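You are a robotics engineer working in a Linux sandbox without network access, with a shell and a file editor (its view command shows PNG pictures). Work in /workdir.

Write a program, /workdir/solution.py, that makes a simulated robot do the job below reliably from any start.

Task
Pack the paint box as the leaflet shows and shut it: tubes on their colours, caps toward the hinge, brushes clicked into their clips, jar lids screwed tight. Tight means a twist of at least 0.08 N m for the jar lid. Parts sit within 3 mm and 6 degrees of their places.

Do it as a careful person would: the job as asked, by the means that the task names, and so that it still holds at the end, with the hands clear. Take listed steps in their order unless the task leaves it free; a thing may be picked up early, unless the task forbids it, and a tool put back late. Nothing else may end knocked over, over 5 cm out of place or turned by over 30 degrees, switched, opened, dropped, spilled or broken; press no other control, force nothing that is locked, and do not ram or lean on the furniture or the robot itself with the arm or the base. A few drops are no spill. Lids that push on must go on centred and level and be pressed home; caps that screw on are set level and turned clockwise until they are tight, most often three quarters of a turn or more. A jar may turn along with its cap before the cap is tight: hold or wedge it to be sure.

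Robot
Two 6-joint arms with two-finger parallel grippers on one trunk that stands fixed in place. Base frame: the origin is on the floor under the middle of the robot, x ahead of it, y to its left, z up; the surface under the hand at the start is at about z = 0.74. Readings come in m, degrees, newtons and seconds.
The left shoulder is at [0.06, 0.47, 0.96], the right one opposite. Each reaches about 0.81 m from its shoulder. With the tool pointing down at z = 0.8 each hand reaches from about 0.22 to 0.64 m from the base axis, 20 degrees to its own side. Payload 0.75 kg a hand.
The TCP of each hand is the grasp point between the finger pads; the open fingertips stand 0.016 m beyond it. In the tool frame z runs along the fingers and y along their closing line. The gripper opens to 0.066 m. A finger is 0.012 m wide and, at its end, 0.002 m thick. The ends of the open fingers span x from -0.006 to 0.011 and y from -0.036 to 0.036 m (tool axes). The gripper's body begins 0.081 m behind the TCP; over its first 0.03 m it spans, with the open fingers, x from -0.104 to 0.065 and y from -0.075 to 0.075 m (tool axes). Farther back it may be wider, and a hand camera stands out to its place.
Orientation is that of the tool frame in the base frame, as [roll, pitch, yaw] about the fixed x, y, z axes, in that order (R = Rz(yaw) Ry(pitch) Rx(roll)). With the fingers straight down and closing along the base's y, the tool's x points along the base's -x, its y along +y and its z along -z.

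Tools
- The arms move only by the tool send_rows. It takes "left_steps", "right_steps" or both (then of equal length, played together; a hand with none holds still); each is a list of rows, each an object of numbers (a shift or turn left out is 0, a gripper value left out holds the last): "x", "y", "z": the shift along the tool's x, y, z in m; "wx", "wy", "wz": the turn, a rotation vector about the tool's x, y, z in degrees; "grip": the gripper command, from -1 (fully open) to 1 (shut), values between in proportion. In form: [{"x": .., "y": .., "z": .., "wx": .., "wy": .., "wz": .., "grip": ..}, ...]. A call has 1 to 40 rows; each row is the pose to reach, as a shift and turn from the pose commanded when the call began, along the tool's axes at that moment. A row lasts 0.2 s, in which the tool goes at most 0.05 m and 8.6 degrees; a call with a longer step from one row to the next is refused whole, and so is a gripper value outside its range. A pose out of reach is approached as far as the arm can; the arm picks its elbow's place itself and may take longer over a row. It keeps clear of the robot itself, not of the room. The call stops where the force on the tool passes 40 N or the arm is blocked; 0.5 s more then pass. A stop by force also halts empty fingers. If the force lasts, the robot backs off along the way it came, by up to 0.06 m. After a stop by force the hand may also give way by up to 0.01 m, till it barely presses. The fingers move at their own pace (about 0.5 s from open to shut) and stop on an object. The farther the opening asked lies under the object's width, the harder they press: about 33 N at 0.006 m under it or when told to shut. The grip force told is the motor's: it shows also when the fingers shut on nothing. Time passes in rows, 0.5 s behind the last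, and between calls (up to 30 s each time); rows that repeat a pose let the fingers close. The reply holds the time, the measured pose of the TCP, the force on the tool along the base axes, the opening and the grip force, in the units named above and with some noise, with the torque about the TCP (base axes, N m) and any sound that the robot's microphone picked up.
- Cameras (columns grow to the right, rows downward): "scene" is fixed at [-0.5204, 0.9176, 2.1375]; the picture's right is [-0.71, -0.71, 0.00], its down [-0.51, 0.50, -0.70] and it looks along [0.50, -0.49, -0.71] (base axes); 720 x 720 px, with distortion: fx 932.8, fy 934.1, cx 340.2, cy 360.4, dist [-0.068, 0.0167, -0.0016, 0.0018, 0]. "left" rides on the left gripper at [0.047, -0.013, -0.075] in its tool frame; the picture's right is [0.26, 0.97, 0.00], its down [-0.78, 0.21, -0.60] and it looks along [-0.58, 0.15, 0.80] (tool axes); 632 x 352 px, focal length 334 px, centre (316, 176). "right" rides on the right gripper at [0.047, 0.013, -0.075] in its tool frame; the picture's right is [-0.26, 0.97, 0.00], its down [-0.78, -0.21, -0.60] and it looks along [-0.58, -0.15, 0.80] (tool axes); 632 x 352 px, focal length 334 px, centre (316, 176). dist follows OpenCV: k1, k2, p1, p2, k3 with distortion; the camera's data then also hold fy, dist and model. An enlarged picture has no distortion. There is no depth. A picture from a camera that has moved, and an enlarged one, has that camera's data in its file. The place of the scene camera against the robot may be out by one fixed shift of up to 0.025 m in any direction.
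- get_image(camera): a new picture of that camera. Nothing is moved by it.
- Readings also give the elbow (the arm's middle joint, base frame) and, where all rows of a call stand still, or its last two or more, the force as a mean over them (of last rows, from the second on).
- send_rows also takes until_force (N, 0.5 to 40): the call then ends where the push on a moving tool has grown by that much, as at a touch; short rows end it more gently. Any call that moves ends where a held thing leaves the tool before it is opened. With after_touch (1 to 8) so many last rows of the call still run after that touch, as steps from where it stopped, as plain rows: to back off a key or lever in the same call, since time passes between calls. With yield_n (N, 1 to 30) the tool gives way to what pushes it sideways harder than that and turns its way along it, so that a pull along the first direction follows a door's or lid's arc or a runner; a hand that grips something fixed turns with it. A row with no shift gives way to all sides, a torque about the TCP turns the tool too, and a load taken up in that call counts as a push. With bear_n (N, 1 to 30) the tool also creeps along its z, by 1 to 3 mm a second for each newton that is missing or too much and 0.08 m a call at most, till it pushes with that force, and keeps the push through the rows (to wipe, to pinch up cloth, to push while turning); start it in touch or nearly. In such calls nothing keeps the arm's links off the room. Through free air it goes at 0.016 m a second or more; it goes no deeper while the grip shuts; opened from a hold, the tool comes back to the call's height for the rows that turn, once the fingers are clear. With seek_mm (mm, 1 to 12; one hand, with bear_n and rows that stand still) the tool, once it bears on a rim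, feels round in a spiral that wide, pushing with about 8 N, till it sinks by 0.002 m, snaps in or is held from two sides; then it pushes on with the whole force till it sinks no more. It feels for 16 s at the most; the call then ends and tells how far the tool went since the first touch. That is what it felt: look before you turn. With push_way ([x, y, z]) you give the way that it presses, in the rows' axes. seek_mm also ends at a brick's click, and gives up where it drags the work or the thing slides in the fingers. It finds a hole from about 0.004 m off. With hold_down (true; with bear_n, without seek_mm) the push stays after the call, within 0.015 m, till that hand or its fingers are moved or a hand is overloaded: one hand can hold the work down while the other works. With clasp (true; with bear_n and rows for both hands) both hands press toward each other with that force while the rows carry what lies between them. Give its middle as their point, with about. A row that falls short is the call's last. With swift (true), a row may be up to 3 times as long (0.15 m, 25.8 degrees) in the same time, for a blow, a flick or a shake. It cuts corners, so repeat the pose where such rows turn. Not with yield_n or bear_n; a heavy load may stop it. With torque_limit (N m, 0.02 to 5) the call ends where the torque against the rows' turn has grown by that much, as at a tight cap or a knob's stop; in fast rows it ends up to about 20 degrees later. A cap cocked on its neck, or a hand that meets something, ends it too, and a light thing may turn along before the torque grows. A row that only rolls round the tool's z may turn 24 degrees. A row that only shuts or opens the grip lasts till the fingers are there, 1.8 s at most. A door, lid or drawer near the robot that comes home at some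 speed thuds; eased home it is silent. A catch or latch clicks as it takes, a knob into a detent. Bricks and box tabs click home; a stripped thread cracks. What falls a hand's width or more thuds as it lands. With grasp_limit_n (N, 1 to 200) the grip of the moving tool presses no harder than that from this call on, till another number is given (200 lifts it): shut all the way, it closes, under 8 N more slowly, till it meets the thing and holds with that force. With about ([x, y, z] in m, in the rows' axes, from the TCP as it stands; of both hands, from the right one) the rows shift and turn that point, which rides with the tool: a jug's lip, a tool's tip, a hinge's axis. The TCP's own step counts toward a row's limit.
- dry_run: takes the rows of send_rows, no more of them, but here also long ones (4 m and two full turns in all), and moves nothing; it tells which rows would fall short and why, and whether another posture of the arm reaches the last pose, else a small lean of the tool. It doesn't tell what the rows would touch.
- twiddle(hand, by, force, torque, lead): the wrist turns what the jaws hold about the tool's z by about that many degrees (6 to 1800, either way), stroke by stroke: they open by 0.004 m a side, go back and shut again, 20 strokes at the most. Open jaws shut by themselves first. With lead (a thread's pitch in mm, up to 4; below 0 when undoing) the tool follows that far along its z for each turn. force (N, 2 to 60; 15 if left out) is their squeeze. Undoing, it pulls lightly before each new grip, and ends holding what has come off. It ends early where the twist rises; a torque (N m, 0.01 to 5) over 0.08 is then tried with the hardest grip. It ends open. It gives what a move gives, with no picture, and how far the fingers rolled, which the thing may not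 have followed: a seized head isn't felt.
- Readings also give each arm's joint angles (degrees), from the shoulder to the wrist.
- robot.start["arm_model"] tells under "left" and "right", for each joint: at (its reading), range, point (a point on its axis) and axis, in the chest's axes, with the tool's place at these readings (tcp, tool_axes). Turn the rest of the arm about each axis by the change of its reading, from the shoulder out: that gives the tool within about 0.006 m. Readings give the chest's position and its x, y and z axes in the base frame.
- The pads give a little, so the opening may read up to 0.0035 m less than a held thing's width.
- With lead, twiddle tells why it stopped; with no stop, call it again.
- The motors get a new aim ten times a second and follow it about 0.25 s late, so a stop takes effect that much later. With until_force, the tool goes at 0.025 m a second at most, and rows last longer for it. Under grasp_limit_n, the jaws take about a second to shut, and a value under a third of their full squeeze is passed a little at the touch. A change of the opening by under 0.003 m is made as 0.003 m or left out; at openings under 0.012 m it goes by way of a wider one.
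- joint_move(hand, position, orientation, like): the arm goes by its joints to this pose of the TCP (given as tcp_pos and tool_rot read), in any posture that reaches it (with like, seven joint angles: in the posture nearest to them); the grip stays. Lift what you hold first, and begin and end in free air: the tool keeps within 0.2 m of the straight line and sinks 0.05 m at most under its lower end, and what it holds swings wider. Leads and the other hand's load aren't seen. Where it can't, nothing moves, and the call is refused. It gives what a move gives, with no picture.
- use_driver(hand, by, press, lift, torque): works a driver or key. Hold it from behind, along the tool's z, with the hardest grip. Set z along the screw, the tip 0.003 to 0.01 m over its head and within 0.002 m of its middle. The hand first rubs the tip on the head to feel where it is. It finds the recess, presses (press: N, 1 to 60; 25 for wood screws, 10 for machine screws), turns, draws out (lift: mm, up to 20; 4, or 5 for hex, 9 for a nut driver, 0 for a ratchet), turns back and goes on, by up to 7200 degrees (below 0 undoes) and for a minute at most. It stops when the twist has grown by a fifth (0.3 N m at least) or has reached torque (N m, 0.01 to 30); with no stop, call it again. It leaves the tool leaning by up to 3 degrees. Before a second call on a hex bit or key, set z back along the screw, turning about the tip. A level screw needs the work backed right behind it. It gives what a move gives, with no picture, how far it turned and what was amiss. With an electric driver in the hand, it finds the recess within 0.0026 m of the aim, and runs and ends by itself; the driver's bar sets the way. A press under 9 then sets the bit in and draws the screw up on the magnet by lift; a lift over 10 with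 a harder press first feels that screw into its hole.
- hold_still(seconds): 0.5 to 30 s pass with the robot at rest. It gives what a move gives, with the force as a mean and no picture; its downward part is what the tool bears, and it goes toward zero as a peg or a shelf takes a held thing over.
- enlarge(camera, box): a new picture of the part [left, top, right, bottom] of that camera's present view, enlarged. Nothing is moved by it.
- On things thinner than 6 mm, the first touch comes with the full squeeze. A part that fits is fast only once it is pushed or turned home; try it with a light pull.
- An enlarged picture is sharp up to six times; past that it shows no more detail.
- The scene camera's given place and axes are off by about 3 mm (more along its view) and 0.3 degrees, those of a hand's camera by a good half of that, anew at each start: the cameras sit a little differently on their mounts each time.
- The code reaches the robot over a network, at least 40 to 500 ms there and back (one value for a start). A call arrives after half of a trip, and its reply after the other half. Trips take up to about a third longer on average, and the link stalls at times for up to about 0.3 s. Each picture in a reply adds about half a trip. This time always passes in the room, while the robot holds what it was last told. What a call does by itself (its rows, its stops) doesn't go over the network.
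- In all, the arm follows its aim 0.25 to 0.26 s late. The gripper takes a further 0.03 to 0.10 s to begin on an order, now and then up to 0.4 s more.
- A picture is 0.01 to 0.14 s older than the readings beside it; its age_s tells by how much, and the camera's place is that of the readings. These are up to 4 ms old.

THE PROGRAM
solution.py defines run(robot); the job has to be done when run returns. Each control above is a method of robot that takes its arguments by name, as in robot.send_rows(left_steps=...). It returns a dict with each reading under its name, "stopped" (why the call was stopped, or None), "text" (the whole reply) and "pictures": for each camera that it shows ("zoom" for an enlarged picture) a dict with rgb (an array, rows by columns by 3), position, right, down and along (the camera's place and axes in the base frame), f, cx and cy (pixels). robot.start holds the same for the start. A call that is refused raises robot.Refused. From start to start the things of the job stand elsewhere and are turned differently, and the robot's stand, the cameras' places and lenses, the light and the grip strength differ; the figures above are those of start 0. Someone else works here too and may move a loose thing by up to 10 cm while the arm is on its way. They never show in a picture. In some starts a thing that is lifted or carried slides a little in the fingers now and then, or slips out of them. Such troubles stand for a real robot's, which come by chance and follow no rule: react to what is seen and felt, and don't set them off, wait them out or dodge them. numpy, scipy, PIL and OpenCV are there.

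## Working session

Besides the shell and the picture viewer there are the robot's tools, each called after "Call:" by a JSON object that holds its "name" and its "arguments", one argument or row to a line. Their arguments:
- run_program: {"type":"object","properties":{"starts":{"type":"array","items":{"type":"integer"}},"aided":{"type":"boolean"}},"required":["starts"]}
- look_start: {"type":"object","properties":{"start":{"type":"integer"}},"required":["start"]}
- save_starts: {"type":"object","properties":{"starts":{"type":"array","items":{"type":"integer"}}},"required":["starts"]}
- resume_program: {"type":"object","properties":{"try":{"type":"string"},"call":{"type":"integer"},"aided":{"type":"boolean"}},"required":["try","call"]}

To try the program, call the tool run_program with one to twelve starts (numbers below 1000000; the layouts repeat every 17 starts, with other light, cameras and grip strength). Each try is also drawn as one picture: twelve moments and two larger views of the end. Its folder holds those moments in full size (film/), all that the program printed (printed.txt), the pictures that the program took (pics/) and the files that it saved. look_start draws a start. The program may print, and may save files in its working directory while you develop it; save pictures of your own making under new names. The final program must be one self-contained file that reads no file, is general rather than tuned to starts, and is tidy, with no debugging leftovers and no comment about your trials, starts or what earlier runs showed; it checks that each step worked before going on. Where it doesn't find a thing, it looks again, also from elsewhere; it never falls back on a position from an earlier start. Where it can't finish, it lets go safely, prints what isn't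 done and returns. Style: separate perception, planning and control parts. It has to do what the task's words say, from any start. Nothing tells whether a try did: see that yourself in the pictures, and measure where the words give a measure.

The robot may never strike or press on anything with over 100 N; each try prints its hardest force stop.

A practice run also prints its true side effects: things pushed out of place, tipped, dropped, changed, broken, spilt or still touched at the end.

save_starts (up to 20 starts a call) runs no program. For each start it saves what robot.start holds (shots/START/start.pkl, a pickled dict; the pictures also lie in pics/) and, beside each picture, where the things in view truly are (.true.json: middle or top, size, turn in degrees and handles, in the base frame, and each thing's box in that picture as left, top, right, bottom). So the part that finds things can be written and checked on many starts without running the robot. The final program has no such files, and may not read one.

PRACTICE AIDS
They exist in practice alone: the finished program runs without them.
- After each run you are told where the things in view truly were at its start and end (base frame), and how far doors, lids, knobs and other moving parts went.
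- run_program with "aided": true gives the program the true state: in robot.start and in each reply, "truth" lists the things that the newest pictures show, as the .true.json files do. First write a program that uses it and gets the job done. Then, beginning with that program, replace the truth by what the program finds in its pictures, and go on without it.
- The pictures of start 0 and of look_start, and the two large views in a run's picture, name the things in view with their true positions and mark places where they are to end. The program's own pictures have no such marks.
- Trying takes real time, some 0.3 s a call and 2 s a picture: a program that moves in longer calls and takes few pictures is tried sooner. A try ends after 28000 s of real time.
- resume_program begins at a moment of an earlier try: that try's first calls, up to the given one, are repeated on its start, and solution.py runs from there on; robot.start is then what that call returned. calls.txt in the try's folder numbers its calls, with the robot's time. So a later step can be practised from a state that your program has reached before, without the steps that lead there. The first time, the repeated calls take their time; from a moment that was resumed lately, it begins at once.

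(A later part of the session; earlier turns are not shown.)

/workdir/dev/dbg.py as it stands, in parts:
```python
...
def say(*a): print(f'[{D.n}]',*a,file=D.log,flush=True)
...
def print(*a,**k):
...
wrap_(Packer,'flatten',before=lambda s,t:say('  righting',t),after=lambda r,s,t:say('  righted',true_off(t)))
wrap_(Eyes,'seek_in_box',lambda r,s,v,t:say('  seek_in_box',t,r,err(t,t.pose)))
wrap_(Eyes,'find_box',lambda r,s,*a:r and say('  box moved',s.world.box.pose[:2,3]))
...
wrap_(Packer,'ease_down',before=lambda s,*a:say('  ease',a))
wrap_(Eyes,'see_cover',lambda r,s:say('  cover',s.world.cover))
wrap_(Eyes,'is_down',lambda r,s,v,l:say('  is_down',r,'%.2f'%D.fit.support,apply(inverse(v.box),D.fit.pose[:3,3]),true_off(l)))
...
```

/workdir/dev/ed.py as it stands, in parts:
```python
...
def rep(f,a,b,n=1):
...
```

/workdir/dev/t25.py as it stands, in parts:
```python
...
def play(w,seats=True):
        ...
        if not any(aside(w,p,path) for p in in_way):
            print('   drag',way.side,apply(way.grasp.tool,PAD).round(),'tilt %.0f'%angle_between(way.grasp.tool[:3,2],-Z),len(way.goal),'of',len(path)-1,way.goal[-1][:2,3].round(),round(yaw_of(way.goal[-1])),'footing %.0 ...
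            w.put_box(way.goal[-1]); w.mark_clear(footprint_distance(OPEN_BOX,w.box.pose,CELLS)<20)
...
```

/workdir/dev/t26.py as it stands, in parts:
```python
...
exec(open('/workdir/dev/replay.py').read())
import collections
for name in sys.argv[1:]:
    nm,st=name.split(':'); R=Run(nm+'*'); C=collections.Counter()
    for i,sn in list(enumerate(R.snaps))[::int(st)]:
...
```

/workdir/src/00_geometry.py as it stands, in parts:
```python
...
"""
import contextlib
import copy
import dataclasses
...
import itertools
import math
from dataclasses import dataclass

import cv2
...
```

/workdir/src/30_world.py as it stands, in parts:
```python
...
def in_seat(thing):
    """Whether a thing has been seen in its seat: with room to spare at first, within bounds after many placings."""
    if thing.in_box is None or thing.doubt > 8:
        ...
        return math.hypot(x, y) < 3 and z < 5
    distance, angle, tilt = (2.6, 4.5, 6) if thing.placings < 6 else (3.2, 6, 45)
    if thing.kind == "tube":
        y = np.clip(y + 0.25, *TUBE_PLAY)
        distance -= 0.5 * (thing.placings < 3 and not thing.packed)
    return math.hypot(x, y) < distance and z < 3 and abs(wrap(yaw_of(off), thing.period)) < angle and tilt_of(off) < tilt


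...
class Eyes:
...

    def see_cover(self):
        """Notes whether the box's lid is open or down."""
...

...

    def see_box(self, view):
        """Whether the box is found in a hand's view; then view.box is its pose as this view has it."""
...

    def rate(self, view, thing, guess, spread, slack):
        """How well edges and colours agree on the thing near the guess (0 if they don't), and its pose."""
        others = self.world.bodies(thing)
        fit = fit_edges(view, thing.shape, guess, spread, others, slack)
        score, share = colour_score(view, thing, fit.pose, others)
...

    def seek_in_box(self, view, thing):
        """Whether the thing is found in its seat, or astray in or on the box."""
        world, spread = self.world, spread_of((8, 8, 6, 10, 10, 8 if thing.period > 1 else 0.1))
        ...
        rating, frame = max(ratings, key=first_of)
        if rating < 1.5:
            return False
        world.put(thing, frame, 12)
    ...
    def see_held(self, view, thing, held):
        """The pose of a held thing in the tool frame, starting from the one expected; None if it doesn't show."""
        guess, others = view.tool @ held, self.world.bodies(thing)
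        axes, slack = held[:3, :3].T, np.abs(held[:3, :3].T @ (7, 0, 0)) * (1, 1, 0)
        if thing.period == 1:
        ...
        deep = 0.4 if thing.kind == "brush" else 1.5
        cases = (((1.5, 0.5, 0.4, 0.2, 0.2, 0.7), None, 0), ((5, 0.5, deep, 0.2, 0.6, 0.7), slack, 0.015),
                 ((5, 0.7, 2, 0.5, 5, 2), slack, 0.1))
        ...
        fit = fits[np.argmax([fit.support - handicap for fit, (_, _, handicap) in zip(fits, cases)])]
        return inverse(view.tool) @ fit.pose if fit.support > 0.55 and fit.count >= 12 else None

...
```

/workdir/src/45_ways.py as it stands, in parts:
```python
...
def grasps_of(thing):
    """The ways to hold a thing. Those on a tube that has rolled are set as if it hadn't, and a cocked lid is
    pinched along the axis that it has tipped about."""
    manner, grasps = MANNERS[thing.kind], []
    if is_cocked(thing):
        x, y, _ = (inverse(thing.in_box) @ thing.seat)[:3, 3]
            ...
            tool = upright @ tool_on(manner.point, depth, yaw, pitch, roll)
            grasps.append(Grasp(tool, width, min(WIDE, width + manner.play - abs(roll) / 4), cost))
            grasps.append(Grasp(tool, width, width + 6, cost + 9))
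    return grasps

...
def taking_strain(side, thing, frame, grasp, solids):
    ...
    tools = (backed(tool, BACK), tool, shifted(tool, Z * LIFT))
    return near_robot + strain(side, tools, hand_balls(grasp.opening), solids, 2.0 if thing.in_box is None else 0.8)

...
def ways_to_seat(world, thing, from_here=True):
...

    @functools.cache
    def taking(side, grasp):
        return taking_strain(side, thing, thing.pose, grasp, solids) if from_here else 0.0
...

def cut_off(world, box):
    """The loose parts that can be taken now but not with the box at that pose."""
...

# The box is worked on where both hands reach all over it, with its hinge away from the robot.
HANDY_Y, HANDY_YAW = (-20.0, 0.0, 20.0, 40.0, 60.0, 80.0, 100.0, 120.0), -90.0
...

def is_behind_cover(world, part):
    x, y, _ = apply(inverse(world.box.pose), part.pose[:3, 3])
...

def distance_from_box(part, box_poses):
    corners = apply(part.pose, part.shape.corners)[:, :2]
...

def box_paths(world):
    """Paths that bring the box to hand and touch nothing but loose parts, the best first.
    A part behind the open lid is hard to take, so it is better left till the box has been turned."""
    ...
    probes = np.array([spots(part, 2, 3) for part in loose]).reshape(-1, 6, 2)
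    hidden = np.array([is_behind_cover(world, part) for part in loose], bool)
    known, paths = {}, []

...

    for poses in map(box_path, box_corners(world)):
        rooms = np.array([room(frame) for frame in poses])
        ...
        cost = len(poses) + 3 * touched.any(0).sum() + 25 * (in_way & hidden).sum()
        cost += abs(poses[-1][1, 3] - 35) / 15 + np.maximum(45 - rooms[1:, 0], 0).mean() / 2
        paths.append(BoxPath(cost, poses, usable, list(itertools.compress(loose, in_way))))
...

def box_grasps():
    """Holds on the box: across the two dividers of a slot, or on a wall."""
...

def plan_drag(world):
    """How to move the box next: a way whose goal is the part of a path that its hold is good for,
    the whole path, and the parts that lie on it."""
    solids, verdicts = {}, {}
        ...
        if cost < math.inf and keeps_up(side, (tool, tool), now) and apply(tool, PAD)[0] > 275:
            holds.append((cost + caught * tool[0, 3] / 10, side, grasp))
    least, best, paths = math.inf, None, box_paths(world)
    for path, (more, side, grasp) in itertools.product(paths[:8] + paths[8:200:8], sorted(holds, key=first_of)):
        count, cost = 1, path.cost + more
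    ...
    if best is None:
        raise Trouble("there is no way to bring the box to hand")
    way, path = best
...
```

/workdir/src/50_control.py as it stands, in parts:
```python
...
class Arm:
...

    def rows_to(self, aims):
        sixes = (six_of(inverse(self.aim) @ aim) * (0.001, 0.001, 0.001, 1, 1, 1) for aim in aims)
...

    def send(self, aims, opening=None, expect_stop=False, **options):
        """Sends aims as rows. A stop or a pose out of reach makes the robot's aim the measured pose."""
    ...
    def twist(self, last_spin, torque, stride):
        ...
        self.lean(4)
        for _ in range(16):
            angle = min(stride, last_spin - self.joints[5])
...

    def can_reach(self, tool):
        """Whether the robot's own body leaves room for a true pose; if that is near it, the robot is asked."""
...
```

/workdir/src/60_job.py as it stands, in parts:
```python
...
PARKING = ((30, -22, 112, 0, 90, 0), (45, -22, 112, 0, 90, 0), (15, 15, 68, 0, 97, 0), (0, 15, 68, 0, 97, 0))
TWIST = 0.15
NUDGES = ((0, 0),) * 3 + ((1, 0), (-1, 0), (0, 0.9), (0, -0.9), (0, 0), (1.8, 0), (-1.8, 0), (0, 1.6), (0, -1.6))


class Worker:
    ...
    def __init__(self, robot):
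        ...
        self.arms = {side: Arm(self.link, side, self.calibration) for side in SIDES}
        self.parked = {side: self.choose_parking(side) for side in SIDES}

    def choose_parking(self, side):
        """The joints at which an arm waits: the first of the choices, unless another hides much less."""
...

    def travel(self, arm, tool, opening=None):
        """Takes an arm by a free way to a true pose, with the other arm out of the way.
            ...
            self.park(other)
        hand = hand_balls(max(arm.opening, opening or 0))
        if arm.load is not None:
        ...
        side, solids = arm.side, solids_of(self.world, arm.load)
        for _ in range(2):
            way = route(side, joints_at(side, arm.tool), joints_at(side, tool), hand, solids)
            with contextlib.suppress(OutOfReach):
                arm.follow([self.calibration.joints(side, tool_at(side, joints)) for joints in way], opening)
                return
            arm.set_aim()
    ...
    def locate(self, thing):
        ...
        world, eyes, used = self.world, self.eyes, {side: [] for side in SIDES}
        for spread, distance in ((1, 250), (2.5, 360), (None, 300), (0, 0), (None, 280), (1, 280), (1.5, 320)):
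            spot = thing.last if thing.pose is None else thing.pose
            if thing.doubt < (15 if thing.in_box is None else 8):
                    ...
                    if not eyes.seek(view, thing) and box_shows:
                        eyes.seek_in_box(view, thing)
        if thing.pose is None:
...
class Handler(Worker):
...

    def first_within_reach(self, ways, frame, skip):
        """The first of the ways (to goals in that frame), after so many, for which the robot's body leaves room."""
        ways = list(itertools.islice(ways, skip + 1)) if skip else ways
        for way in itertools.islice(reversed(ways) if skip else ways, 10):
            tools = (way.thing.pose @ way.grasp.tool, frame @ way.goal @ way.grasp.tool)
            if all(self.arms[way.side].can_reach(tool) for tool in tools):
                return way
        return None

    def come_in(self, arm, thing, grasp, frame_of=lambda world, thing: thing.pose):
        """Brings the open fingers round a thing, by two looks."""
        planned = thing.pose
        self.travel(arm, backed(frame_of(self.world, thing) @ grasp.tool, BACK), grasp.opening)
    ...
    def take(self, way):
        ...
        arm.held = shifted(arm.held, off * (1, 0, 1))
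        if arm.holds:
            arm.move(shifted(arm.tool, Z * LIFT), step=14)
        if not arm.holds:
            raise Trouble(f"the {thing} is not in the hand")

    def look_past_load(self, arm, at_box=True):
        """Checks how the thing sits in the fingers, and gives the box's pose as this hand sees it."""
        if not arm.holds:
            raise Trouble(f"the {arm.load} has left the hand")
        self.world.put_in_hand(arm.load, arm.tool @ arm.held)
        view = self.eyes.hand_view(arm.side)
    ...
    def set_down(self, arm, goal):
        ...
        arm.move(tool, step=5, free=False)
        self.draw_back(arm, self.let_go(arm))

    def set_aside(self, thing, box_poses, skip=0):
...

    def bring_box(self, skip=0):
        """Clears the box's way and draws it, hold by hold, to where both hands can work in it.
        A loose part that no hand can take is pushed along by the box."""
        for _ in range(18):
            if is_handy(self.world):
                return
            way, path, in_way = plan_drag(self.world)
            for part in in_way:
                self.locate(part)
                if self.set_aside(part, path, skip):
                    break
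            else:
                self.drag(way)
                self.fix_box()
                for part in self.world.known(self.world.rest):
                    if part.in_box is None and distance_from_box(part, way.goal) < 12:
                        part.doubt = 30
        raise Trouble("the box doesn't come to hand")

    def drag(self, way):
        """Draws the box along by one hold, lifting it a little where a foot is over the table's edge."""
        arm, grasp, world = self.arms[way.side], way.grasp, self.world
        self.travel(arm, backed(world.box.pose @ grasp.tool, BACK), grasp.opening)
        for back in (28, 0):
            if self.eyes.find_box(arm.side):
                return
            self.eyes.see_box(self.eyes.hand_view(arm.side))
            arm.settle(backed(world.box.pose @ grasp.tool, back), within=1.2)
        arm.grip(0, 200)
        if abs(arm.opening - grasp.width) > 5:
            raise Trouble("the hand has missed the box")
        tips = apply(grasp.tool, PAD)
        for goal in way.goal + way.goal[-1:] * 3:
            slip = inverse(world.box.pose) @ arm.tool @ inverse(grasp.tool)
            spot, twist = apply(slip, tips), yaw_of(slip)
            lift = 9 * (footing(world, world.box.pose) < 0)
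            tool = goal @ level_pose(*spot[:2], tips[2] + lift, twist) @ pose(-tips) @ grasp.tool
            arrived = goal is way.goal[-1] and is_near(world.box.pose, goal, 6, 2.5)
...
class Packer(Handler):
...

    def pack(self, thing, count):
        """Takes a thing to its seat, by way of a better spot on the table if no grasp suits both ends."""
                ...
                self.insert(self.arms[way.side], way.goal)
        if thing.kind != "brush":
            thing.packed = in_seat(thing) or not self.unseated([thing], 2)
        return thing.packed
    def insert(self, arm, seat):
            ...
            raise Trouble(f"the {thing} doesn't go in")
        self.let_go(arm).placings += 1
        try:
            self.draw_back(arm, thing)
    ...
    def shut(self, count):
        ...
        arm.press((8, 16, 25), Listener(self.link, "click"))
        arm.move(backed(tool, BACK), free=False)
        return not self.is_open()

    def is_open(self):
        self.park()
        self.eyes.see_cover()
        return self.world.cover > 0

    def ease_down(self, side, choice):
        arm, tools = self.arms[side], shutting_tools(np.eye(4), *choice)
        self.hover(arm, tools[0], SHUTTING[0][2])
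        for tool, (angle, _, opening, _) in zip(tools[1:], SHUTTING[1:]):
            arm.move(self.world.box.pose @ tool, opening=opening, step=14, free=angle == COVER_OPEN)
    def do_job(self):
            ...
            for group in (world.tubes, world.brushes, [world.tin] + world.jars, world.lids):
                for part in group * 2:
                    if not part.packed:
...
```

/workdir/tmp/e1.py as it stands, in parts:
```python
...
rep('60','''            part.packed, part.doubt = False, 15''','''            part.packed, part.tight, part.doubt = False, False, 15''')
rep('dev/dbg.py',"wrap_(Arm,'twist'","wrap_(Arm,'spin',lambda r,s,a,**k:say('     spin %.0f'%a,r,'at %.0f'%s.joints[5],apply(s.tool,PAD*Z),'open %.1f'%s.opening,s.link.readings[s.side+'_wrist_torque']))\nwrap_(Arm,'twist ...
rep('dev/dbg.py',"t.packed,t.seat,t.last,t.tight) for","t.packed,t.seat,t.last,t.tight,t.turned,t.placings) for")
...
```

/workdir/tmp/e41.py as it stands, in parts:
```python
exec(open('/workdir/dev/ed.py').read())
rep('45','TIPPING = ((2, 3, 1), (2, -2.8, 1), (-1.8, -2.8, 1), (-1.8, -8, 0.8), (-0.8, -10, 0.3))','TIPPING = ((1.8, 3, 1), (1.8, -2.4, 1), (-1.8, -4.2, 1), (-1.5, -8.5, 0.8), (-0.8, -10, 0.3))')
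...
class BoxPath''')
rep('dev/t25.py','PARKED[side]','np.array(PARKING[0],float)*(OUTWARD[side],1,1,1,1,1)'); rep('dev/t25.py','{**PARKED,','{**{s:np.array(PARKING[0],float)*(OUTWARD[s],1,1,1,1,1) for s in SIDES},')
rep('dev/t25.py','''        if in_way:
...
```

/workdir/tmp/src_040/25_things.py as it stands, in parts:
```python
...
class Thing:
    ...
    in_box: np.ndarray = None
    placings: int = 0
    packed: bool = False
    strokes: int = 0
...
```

```bash
cd /workdir && cat > /tmp/e.py <<'EOF'
exec(open('dev/ed.py').read())
rep('00','import math\n','import math\nimport re\n')
rep('00','import contextlib\n','import collections\nimport contextlib\n')
# ---- lid by colour
cut('30','    def see_cover(self):','    def see_box(self, view):','''    def see_cover(self, view):
        """Whether the view tells if the box's lid is open or down: when it is down, nothing but wood shows there."""
        world = self.world
        pixels = view.index(view.project(apply(world.box.pose, grid(range(-120, 121, 6), range(-90, 1, 6), (60,)))))
        shown = view.free[pixels] > 0
        if shown.mean() > 0.4:
            world.cover = COVER_OPEN * ((view.likeness()[COLOUR["wood"]][pixels][shown] > 0.5).mean() < 0.92)
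        return shown.mean() > 0.4

''')
cut('60','    def is_open(self):','    def ease_down(','''    def is_open(self):
        self.park()
        if not self.eyes.see_cover(self.eyes.scene_view(self.world.box.pose[:3, 3], 300)):
            self.world.cover = COVER_OPEN
            if not self.eyes.see_cover(self.look_at(self.box_points(), 340)):
                raise Trouble("the box's lid is not to be seen")
        return self.world.cover > 0

''')
rep('60','''        arm.move(backed(tool, BACK), free=False)
        return not self.is_open()''','''        is_flush = abs(arm.height_over(tool)) < 6
        arm.move(backed(tool, BACK), free=False)
        return not self.is_open() and is_flush''')
# ---- tries instead of placings
rep('25','    placings: int = 0\n','    tries: int = 0\n')
rep('30','within bounds after many placings."""','within bounds after many tries."""')
rep('30','if thing.placings < 6 else','if thing.tries < 11 else')
rep('30','(thing.placings < 3 and not thing.packed)','(thing.tries < 5 and not thing.packed)')
rep('60','        self.let_go(arm).placings += 1\n','        self.let_go(arm)\n')
cut('60','    def pack(self, thing, count):','        if thing.kind != "brush":\n            thing.packed = in_seat','''    def pack(self, thing, _):
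        """Takes a thing to its seat, by way of a better spot on the table if no grasp suits both ends."""
        skip, thing.tries = SKIPS[thing.tries % len(SKIPS)], thing.tries + 1
        self.bring_box(skip)
        self.locate(thing)
        if thing.kind == "brush" or not in_seat(thing):
            ways = () if is_cocked(thing) else ways_to_seat(self.world, thing)
            way = self.first_within_reach(ways, self.world.box.pose, skip)
            if in_slot(thing) and (way is None or (tilt_of(thing.in_box) > 6 and thing.tries % 3)):
                self.flatten(thing)
            elif way is None:
                if not self.set_aside(thing, [self.world.box.pose], skip):
                    raise Trouble(f"there is no way to move the {thing}")
                return False
            else:
                self.take(way)
                self.insert(self.arms[way.side], way.goal)
''')
rep('60','TWIST = 0.15\n','TWIST = 0.15\nSKIPS = (0, 0, 1, 0, 2, 4, 0, 7, 1, 12, 3, 20)\n')
rep('60','for part in group * 2:','for part in group * 3:')
# ---- travel split, reach and route check
cut('60','''        hand = hand_balls(max(arm.opening, opening or 0))''','''            with contextlib.suppress(OutOfReach):
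                arm.follow(''','''        for _ in range(2):
            way = self.way_to(arm, tool, opening)
''')
rep('60','''                arm.follow([self.calibration.joints(side, tool_at(side, joints)) for joints in way], opening)
''','''                arm.follow(way, opening if arm.load is None else None)
''')
rep('60','''    def travel(self, arm, tool, opening=None):''','''    def way_to(self, arm, tool, opening):
        """The read joints that an arm has to go through on a free way to a true pose."""
        side, hand = arm.side, hand_balls(max(arm.opening, opening or 0))
        if arm.load is not None:
            hand = with_load(hand, arm.load, arm.held)
        way = route(side, joints_at(side, arm.tool), joints_at(side, tool), hand, solids_of(self.world, arm.load))
        return [self.calibration.joints(side, tool_at(side, joints)) for joints in way]

    def travel(self, arm, tool, opening=None):''')
cut('60','    def first_within_reach(','    def come_in(','''    def first_within_reach(self, ways, frame, skip):
        """The first of the ways (to goals in that frame), after so many, that the arm can get to."""
        ways = reversed(list(itertools.islice(ways, skip + 1))) if skip else ways
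        for way in itertools.islice(ways, 16):
            arm, tool = self.arms[way.side], way.thing.pose @ way.grasp.tool
            if all(arm.can_reach(each, with_margin=skip % 2 == 0) for each in (tool, frame @ way.goal @ way.grasp.tool)):
                with contextlib.suppress(Trouble):
                    self.way_to(arm, backed(tool, BACK), way.grasp.opening)
                    return way
        return None

''')
s=open('src/50_control.py').read(); k=s.index('    def can_reach(')
open('src/50_control.py','w').write(s[:k]+'''    def can_reach(self, tool, with_margin):
        """Whether the robot's own body leaves room to come in to a true pose; if that is in doubt, the robot is asked."""
        ends = [self.calibration.joints(self.side, each) for each in (backed(tool, BACK), tool)]
        if tool[0, 3] > 305 and backed(tool, 200)[0, 3] > 275 and ends[0][2] < 122:
            return True
        ends = [end + self.lag.by_gravity(end) + np.array([0, 1.8, 1.8, 0, 0, 0]) * with_margin for end in ends]
        above = [shifted(tool_at(self.side, joints), Z * 50) for joints in np.linspace(self.joints, ends[0], 7)[1:-1]]
        rows = self.rows_to(above + [tool_at(self.side, end) for end in ends], unwound=True)
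        text = self.link.call("dry_run", **{f"{self.side}_steps": rows})["text"]
        return not ("robot's body" in text and re.search(r"short: row [\\d, ]*[67]", text))
''')
cut('50','    def rows_to(self, aims):','    def send(','''    def rows_to(self, aims, unwound=False):
        """The rows for these aims; unwound, their turns go on past half a turn instead of leaping back."""
        rows, last = [], np.zeros(3)
        for aim in aims:
            shift, vector = six_of(inverse(self.aim) @ aim).reshape(2, 3)
            last = min((vector, vector - 360 * unwound * unit(vector)), key=lambda each: norm(each - last))
            rows.append(dict(zip(("x", "y", "z", "wx", "wy", "wz"), map(float, (*shift / 1000, *last)))))
        return rows

''')
# ---- failed grip keeps the place
rep('60','''        if arm.holds:
            arm.move(shifted(arm.tool, Z * LIFT), step=14)
        if not arm.holds:
            raise Trouble(f"the {thing} is not in the hand")
''','''        if not arm.holds:
            arm.load = None
            self.world.put(thing, arm.origin, 15)
            raise Trouble(f"the hand has missed the {thing}")
        arm.move(shifted(arm.tool, Z * LIFT), step=14)
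        if not arm.holds:
            raise Trouble(f"the {thing} has left the hand")
''')
# ---- seek in box: less strict from look to look
rep('60','''        for spread, distance in ((1, 250), (2.5, 360), (None, 300), (0, 0), (None, 280), (1, 280), (1.5, 320)):
''','''        looks = ((1, 250), (2.5, 360), (None, 300), (0, 0), (None, 280), (1, 280), (1.5, 320))
        for (spread, distance), least in zip(looks, np.linspace(1.5, 1.15, len(looks))):
''')
rep('60','eyes.seek_in_box(view, thing)','eyes.seek_in_box(view, thing, least)')
rep('30','''    def seek_in_box(self, view, thing):
        """Whether the thing is found in its seat, or astray in or on the box."""''','''    def seek_in_box(self, view, thing, least):
        """Whether the thing is found, with at least that rating, in its seat or astray in or on the box."""''')
rep('30','        if rating < 1.5:\n','        if rating < least:\n')
# ---- tubes in the box: narrow fingers
rep('45','''            grasps.append(Grasp(tool, width, min(WIDE, width + manner.play - abs(roll) / 4), cost))
            grasps.append(Grasp(tool, width, width + 6, cost + 9))
''','''            plays = (8, 5) if between_dividers else (manner.play - abs(roll) / 4, 6)
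            grasps += [Grasp(tool, width, min(WIDE, width + play), cost + more) for play, more in zip(plays, (0, 9))]
''')
rep('45','''    manner, grasps = MANNERS[thing.kind], []
''','''    manner, grasps, between_dividers = MANNERS[thing.kind], [], in_slot(thing)
''')
rep('45','''    """The ways to hold a thing. Those on a tube that has rolled are set as if it hadn't, and a cocked lid is
    pinched along the axis that it has tipped about."""''','''    """The ways to hold a thing. Those on a tube that has rolled are set as if it hadn't, in a slot the fingers
    must not come down beyond the dividers, and a cocked lid is pinched along the axis that it has tipped about."""''')
rep('45','''    return near_robot + strain(side, tools, hand_balls(grasp.opening), solids, 2.0 if thing.in_box is None else 0.8)''',
'''    graze = 2.0 if thing.in_box is None or thing.kind == "tube" else 0.8
    return near_robot + strain(side, tools, hand_balls(grasp.opening), solids, graze)''')
# ---- a tin or jar may have sunk in the fingers
cut('30','        cases = (((1.5, 0.5, 0.4','        return inverse(view.tool) @ fit.pose if fit.support > 0.55','''        cases = [(0, (1.5, 0.5, 0.4, 0.2, 0.2, 0.7), None, 0), (0, (5, 0.5, deep, 0.2, 0.6, 0.7), slack, 0.015)]
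        cases += [(sunk, (5, 0.7, 2, 0.5, 5, 2), slack, 0.1) for sunk in ((0, 6, 11) if thing.kind in POCKETED else (0,))]
        fits = [fit_edges(view, thing.shape, view.tool @ shifted(held, Z * sunk), spread_of(sigmas, axes), others, shifts)
                for sunk, sigmas, shifts, _ in cases]
        fit = fits[np.argmax([fit.support - handicap for fit, (*_, handicap) in zip(fits, cases)])]
''')
rep('30','''        guess, others = view.tool @ held, self.world.bodies(thing)
        axes, slack''','''        others = self.world.bodies(thing)
        axes, slack''')
rep('30','''        """The pose of a held thing in the tool frame, starting from the one expected; None if it doesn't show."""''',
'''        """The pose of a held thing in the tool frame, None if it doesn't show. It may have slid, sunk or turned."""''')
# ---- uncovering
cut('45','def cut_off(world, box):','# The box is worked on','''def can_take(world, part, box):
    """Whether a hand could take a loose part if the box had that pose."""
    later = world.with_box_at(box)
    twin = later.parts[world.parts.index(part)]
    return twin.pose is not None and any(takings(later, twin))


def parts_near(world, box):
    return [part for part in world.known(world.rest) if part.in_box is None and distance_from_box(part, [box]) < 200]


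def cut_off(world, box):
    """The loose parts that can well be taken now but not with the box at that pose."""
    return [part for part in parts_near(world, box) if not is_behind_cover(world.box.pose, part.pose[:3, 3])
            and not can_take(world, part, box) and any(takings(world, part))]


def covered_part(world):
    """A loose part that no hand can take because of the box, if there is one."""
    return next((part for part in parts_near(world, world.box.pose)
                 if not any(takings(world, part)) and can_take(world, part, shifted(world.box.pose, X * 2000))), None)


''')
cut('45','def is_behind_cover(world, part):','def distance_from_box','''def uncovering_corners(world, part):
    """The corners of straight paths at whose end the box is clear of a part."""
    start = np.r_[world.box.pose[:2, 3], yaw_of(world.box.pose)]
    for end in start + grid((0, 40, 80), range(-210, 301, 30), both_ways(25, 50, 80))[1:]:
        box = level_pose(*end[:2], TABLE, end[2])
        if not is_behind_cover(box, part.pose[:3, 3], 178) and distance_from_box(part, [box]) > 25:
            yield [start, end]


def is_behind_cover(box, points, half_width=200):
    x, y, _ = apply(inverse(box), points).T
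    return (np.abs(x) < half_width) & (0 < y) & (y < 320)


''')
rep('45','''def box_paths(world):
    """Paths that bring the box to hand and touch nothing but loose parts, the best first.''','''def box_paths(world, corners):
    """Those of the box's paths through these corners that touch nothing but loose parts, the best first.''')
rep('45','''    hidden = np.array([is_behind_cover(world, part) for part in loose], bool)
''','''    middles = np.array([part.pose[:3, 3] for part in loose]).reshape(-1, 3)
    hidden = is_behind_cover(world.box.pose, middles)
''')
rep('45','map(box_path, box_corners(world))','map(box_path, corners)')
rep('45','''        cost += abs(poses[-1][1, 3] - 35) / 15''','''        cost += ((2 + 7 * hidden) * (is_behind_cover(poses[-1], middles, 178) & ~touched.any(0))).sum()
        cost += abs(poses[-1][1, 3] - 35) / 15''')
rep('45','''def plan_drag(world):
    """How to move the box next: a way whose goal is the part of a path that its hold is good for,
    the whole path, and the parts that lie on it."""''','''def plan_drag(world, covered, setbacks):
    """How to move the box next, to hand or off a part that it covers: a way whose goal is as much of a path as
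    its hold is good for, the whole path, and the parts that lie on it. Holds that have failed are put last."""''')
rep('45','holds.append((cost + caught * tool[0, 3] / 10, side, grasp))','holds.append((cost + caught * tool[0, 3] / 10 + 4 * setbacks[side, grasp], side, grasp))')
rep('45','''    least, best, paths = math.inf, None, box_paths(world)
''','''    if covered is None:
        paths = box_paths(world, box_corners(world))
    else:
        paths = box_paths(world, uncovering_corners(world, covered))[:60]
        paths = list(itertools.islice((path for path in paths if can_take(world, covered, path.poses[-1])), 16))
    least, best = math.inf, None
''')
rep('45','raise Trouble("there is no way to bring the box to hand")','raise Trouble("there is no way to move the box")')
rep('45','def box_grasps():','@functools.cache\ndef box_grasps():')
cut('60','    def bring_box(self, skip=0):','    def drag(self, way):','''    def bring_box(self, skip=0):
        """Clears the box's way and draws it, hold by hold, to where both hands can work in it. If it covers a part
        there, it is drawn off that part first. A loose part that no hand can take is pushed along by the box."""
        world, covered, back = self.world, None, []
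        for _ in range(24):
            if is_handy(world):
                covered, back = covered_part(world), [world.box.pose]
                if covered is None:
                    return
            elif covered is not None and (covered.pose is None or any(takings(world, covered))):
                covered, back = None, []
            self.locate_lost()
            way, path, in_way = plan_drag(world, covered, self.setbacks)
            for part in in_way:
                self.locate(part)
                if self.set_aside(part, path + back, skip):
                    break
            else:
                self.setbacks[way.side, way.grasp] += 1
                self.drag(way)
                self.setbacks[way.side, way.grasp] -= 1
                self.fix_box()
                for part in world.known(world.rest):
                    if part.in_box is None and distance_from_box(part, way.goal) < 12:
                        part.doubt = 30
        raise Trouble("the box doesn't come to hand")

    def locate_lost(self):
        """Looks for the parts that have gone from their known places, so that the box doesn't run over them."""
        for part in self.world.parts:
            if part.pose is None and part.last is not None:
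                try:
                    self.locate(part)
                except Trouble:
                    part.last = None

''')
rep('60','''        self.parked = {side: self.choose_parking(side) for side in SIDES}
''','''        self.parked = {side: self.choose_parking(side) for side in SIDES}
        self.setbacks = collections.Counter()
''')
# dev files
import subprocess
subprocess.run("sed -i 's/t\\.placings/t.tries/g' dev/dbg.py dev/t21.py; sed -i 's/box_paths(w)/box_paths(w,box_corners(w))/' dev/t21.py",shell=True)
rep('dev/dbg.py',"lambda r,s:say('  cover',s.world.cover)","lambda r,s,v:say('  cover',r,s.world.cover)")
rep('dev/dbg.py',"lambda r,s,v,t:say('  seek_in_box'","lambda r,s,v,t,l:say('  seek_in_box'")
cut('dev/t25.py',"    for _ in range(16):","            print('   drag'","""    covered,back=None,[]
    for _ in range(24):
        if is_handy(w):
            t=time.time(); covered,back=covered_part(w),[w.box.pose]; print('   covered',covered,'%.1fs'%(time.time()-t))
            if covered is None: break
        elif covered is not None and any(takings(w,covered)): covered,back=None,[]
        t=time.time(); way,path,in_way=plan_drag(w,covered,collections.Counter())
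        if not any(aside(w,p,path+back) for p in in_way):
""")
EOF
python3 /tmp/e.py && python3 dev/t25.py 041_start18:107 041_start31:237 041_start31 041_start22
```

```text
041_start18:107 [377.  33.] -92 edge 236.0
   covered white tube 0.9s
   drag left [  7. -16.  10.] tilt 0 2 of 2 [417.   3.] -117 footing 60 3s 
   drag left [  7. -16.  10.] tilt 0 2 of 2 [370. -20.] -90 footing 58 2s 
   covered None 0.9s
    red brush right press right 8 
    blue brush right press right 11 
    black brush right press right 11 
041_start31:237 [366. 124.] -88 edge 224.0
   covered blue tube 0.7s
   aside tin right [ 638. -150.] -> [ 290. -140.] 
   covered blue tube 0.7s
   drag right [144. -20.  24.] tilt 0 2 of 2 [366.  64.] -88 footing 62 3s 
   covered None 0.3s
    red brush right press left 0 
    blue brush right press left 0 
    black brush right press left 0 
041_start31 [522.  57.] 9 edge 224.0
   aside white tube left [436. 312.] -> [330. 480.] 
   aside red tube left [321. 264.] -> [610. 460.] 
   drag left [-92. -16.  10.] tilt 0 6 of 6 [355. 120.] -90 footing 54 2s 
   covered None 1.0s
   aside blue tube left [580. 256.] -> [450. 340.] 
    red brush right press left 0 
    blue brush right press left 0 
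   NO WAY ASIDE black brush
041_start22 [578.  25.] 1 edge 232.0
   aside white tube left [412. 216.] -> [470. 380.] 
   aside yellow tube left [282. 181.] -> [390. 520.] 
   drag left [-144.    0.   24.] tilt 0 7 of 7 [370.  60.] -90 footing 62 2s 
   covered None 0.6s
    red brush right press left 0 
    blue brush right press left 0 
    black brush right press left 0 
```

```bash
cd /workdir && wc -l src/*.py && cat dev/t25.py
```

```text
   187 src/00_geometry.py
   199 src/10_shapes.py
   286 src/20_vision.py
   143 src/25_things.py
   544 src/30_world.py
   134 src/40_plan.py
   488 src/45_ways.py
   253 src/50_control.py
   643 src/60_job.py
  2877 total
# ideal play-through of the planning from a mark: box moves, set-asides, ways to seats, routes
src=open('/workdir/dev/t21.py').read().split("if __name__")[0]; exec(src)
def routed(w,side,tool,opening):
    try: route(side,np.array(PARKING[0],float)*(OUTWARD[side],1,1,1,1,1),joints_at(side,tool),hand_balls(opening),solids_of(w)); return ''
    except Trouble: return ' NO-ROUTE'
def aside(w,part,path):
    way=next(ways_aside(w,part,path),None)
    if way is None: print('   NO WAY ASIDE',part); return False
    print('   aside',part,way.side,part.pose[:2,3].round(),'->',way.goal[:2,3],routed(w,way.side,backed(part.pose@way.grasp.tool,BACK),way.grasp.opening)); w.put(part,way.goal,3); return True
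def play(w,seats=True):
    covered,back=None,[]
    for _ in range(24):
        if is_handy(w):
            t=time.time(); covered,back=covered_part(w),[w.box.pose]; print('   covered',covered,'%.1fs'%(time.time()-t))
            if covered is None: break
        elif covered is not None and any(takings(w,covered)): covered,back=None,[]
        t=time.time(); way,path,in_way=plan_drag(w,covered,collections.Counter())
        if not any(aside(w,p,path+back) for p in in_way):
            print('   drag',way.side,apply(way.grasp.tool,PAD).round(),'tilt %.0f'%angle_between(way.grasp.tool[:3,2],-Z),len(way.goal),'of',len(path)-1,way.goal[-1][:2,3].round(),round(yaw_of(way.goal[-1])),'footing %.0f'%min(footing(w,p) for p in way.goal),'%.0fs'%(time.time()-t),routed(w,way.side,backed(w.box.pose@way.grasp.tool,BACK),way.grasp.opening))
            w.put_box(way.goal[-1]); w.mark_clear(footprint_distance(OPEN_BOX,w.box.pose,CELLS)<20)
    for part in w.parts*seats:
        if part.pose is None: print('   missing',part); continue
        for k in range(3):
            way=next(ways_to_seat(w,part),None)
            if way is not None:
                r=routed(w,way.side,backed(part.pose@way.grasp.tool,BACK),way.grasp.opening)
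                if r: print('   ',part,r)
                w.put(part,w.box.pose@way.goal,3)
                if part.kind=='brush':
                    side,tool=plan_touch(w,part.seat[:3,3]+Z*BRUSH_RADIUS[part.colour],(90,270),{**{s:np.array(PARKING[0],float)*(OUTWARD[s],1,1,1,1,1) for s in SIDES},way.side:joints_at(way.side,backed(part.pose@way.grasp.tool,BACK))},part); print('   ',part,way.side,'press',side,'%.0f'%angle_between(tool[:3,2],-Z),routed(w,side,backed(w.box.pose@tool,40),0))
                break
            if not aside(w,part,[w.box.pose]): break
if __name__=='__main__':
    for a in sys.argv[1:]:
        run,n=(a.split(':')+[None])[:2]; ms=sorted(pickle.load(open(glob.glob(f'/workdir/runs/{run}*')[0]+'/marks.pkl','rb')))
        w=world_at(run,int(n) if n else ms[1]); print(a,w.box.pose[:2,3].round(),round(yaw_of(w.box.pose)),'edge',w.edge)
        try: play(w)
        except Trouble as e: print('   TROUBLE',e)
```

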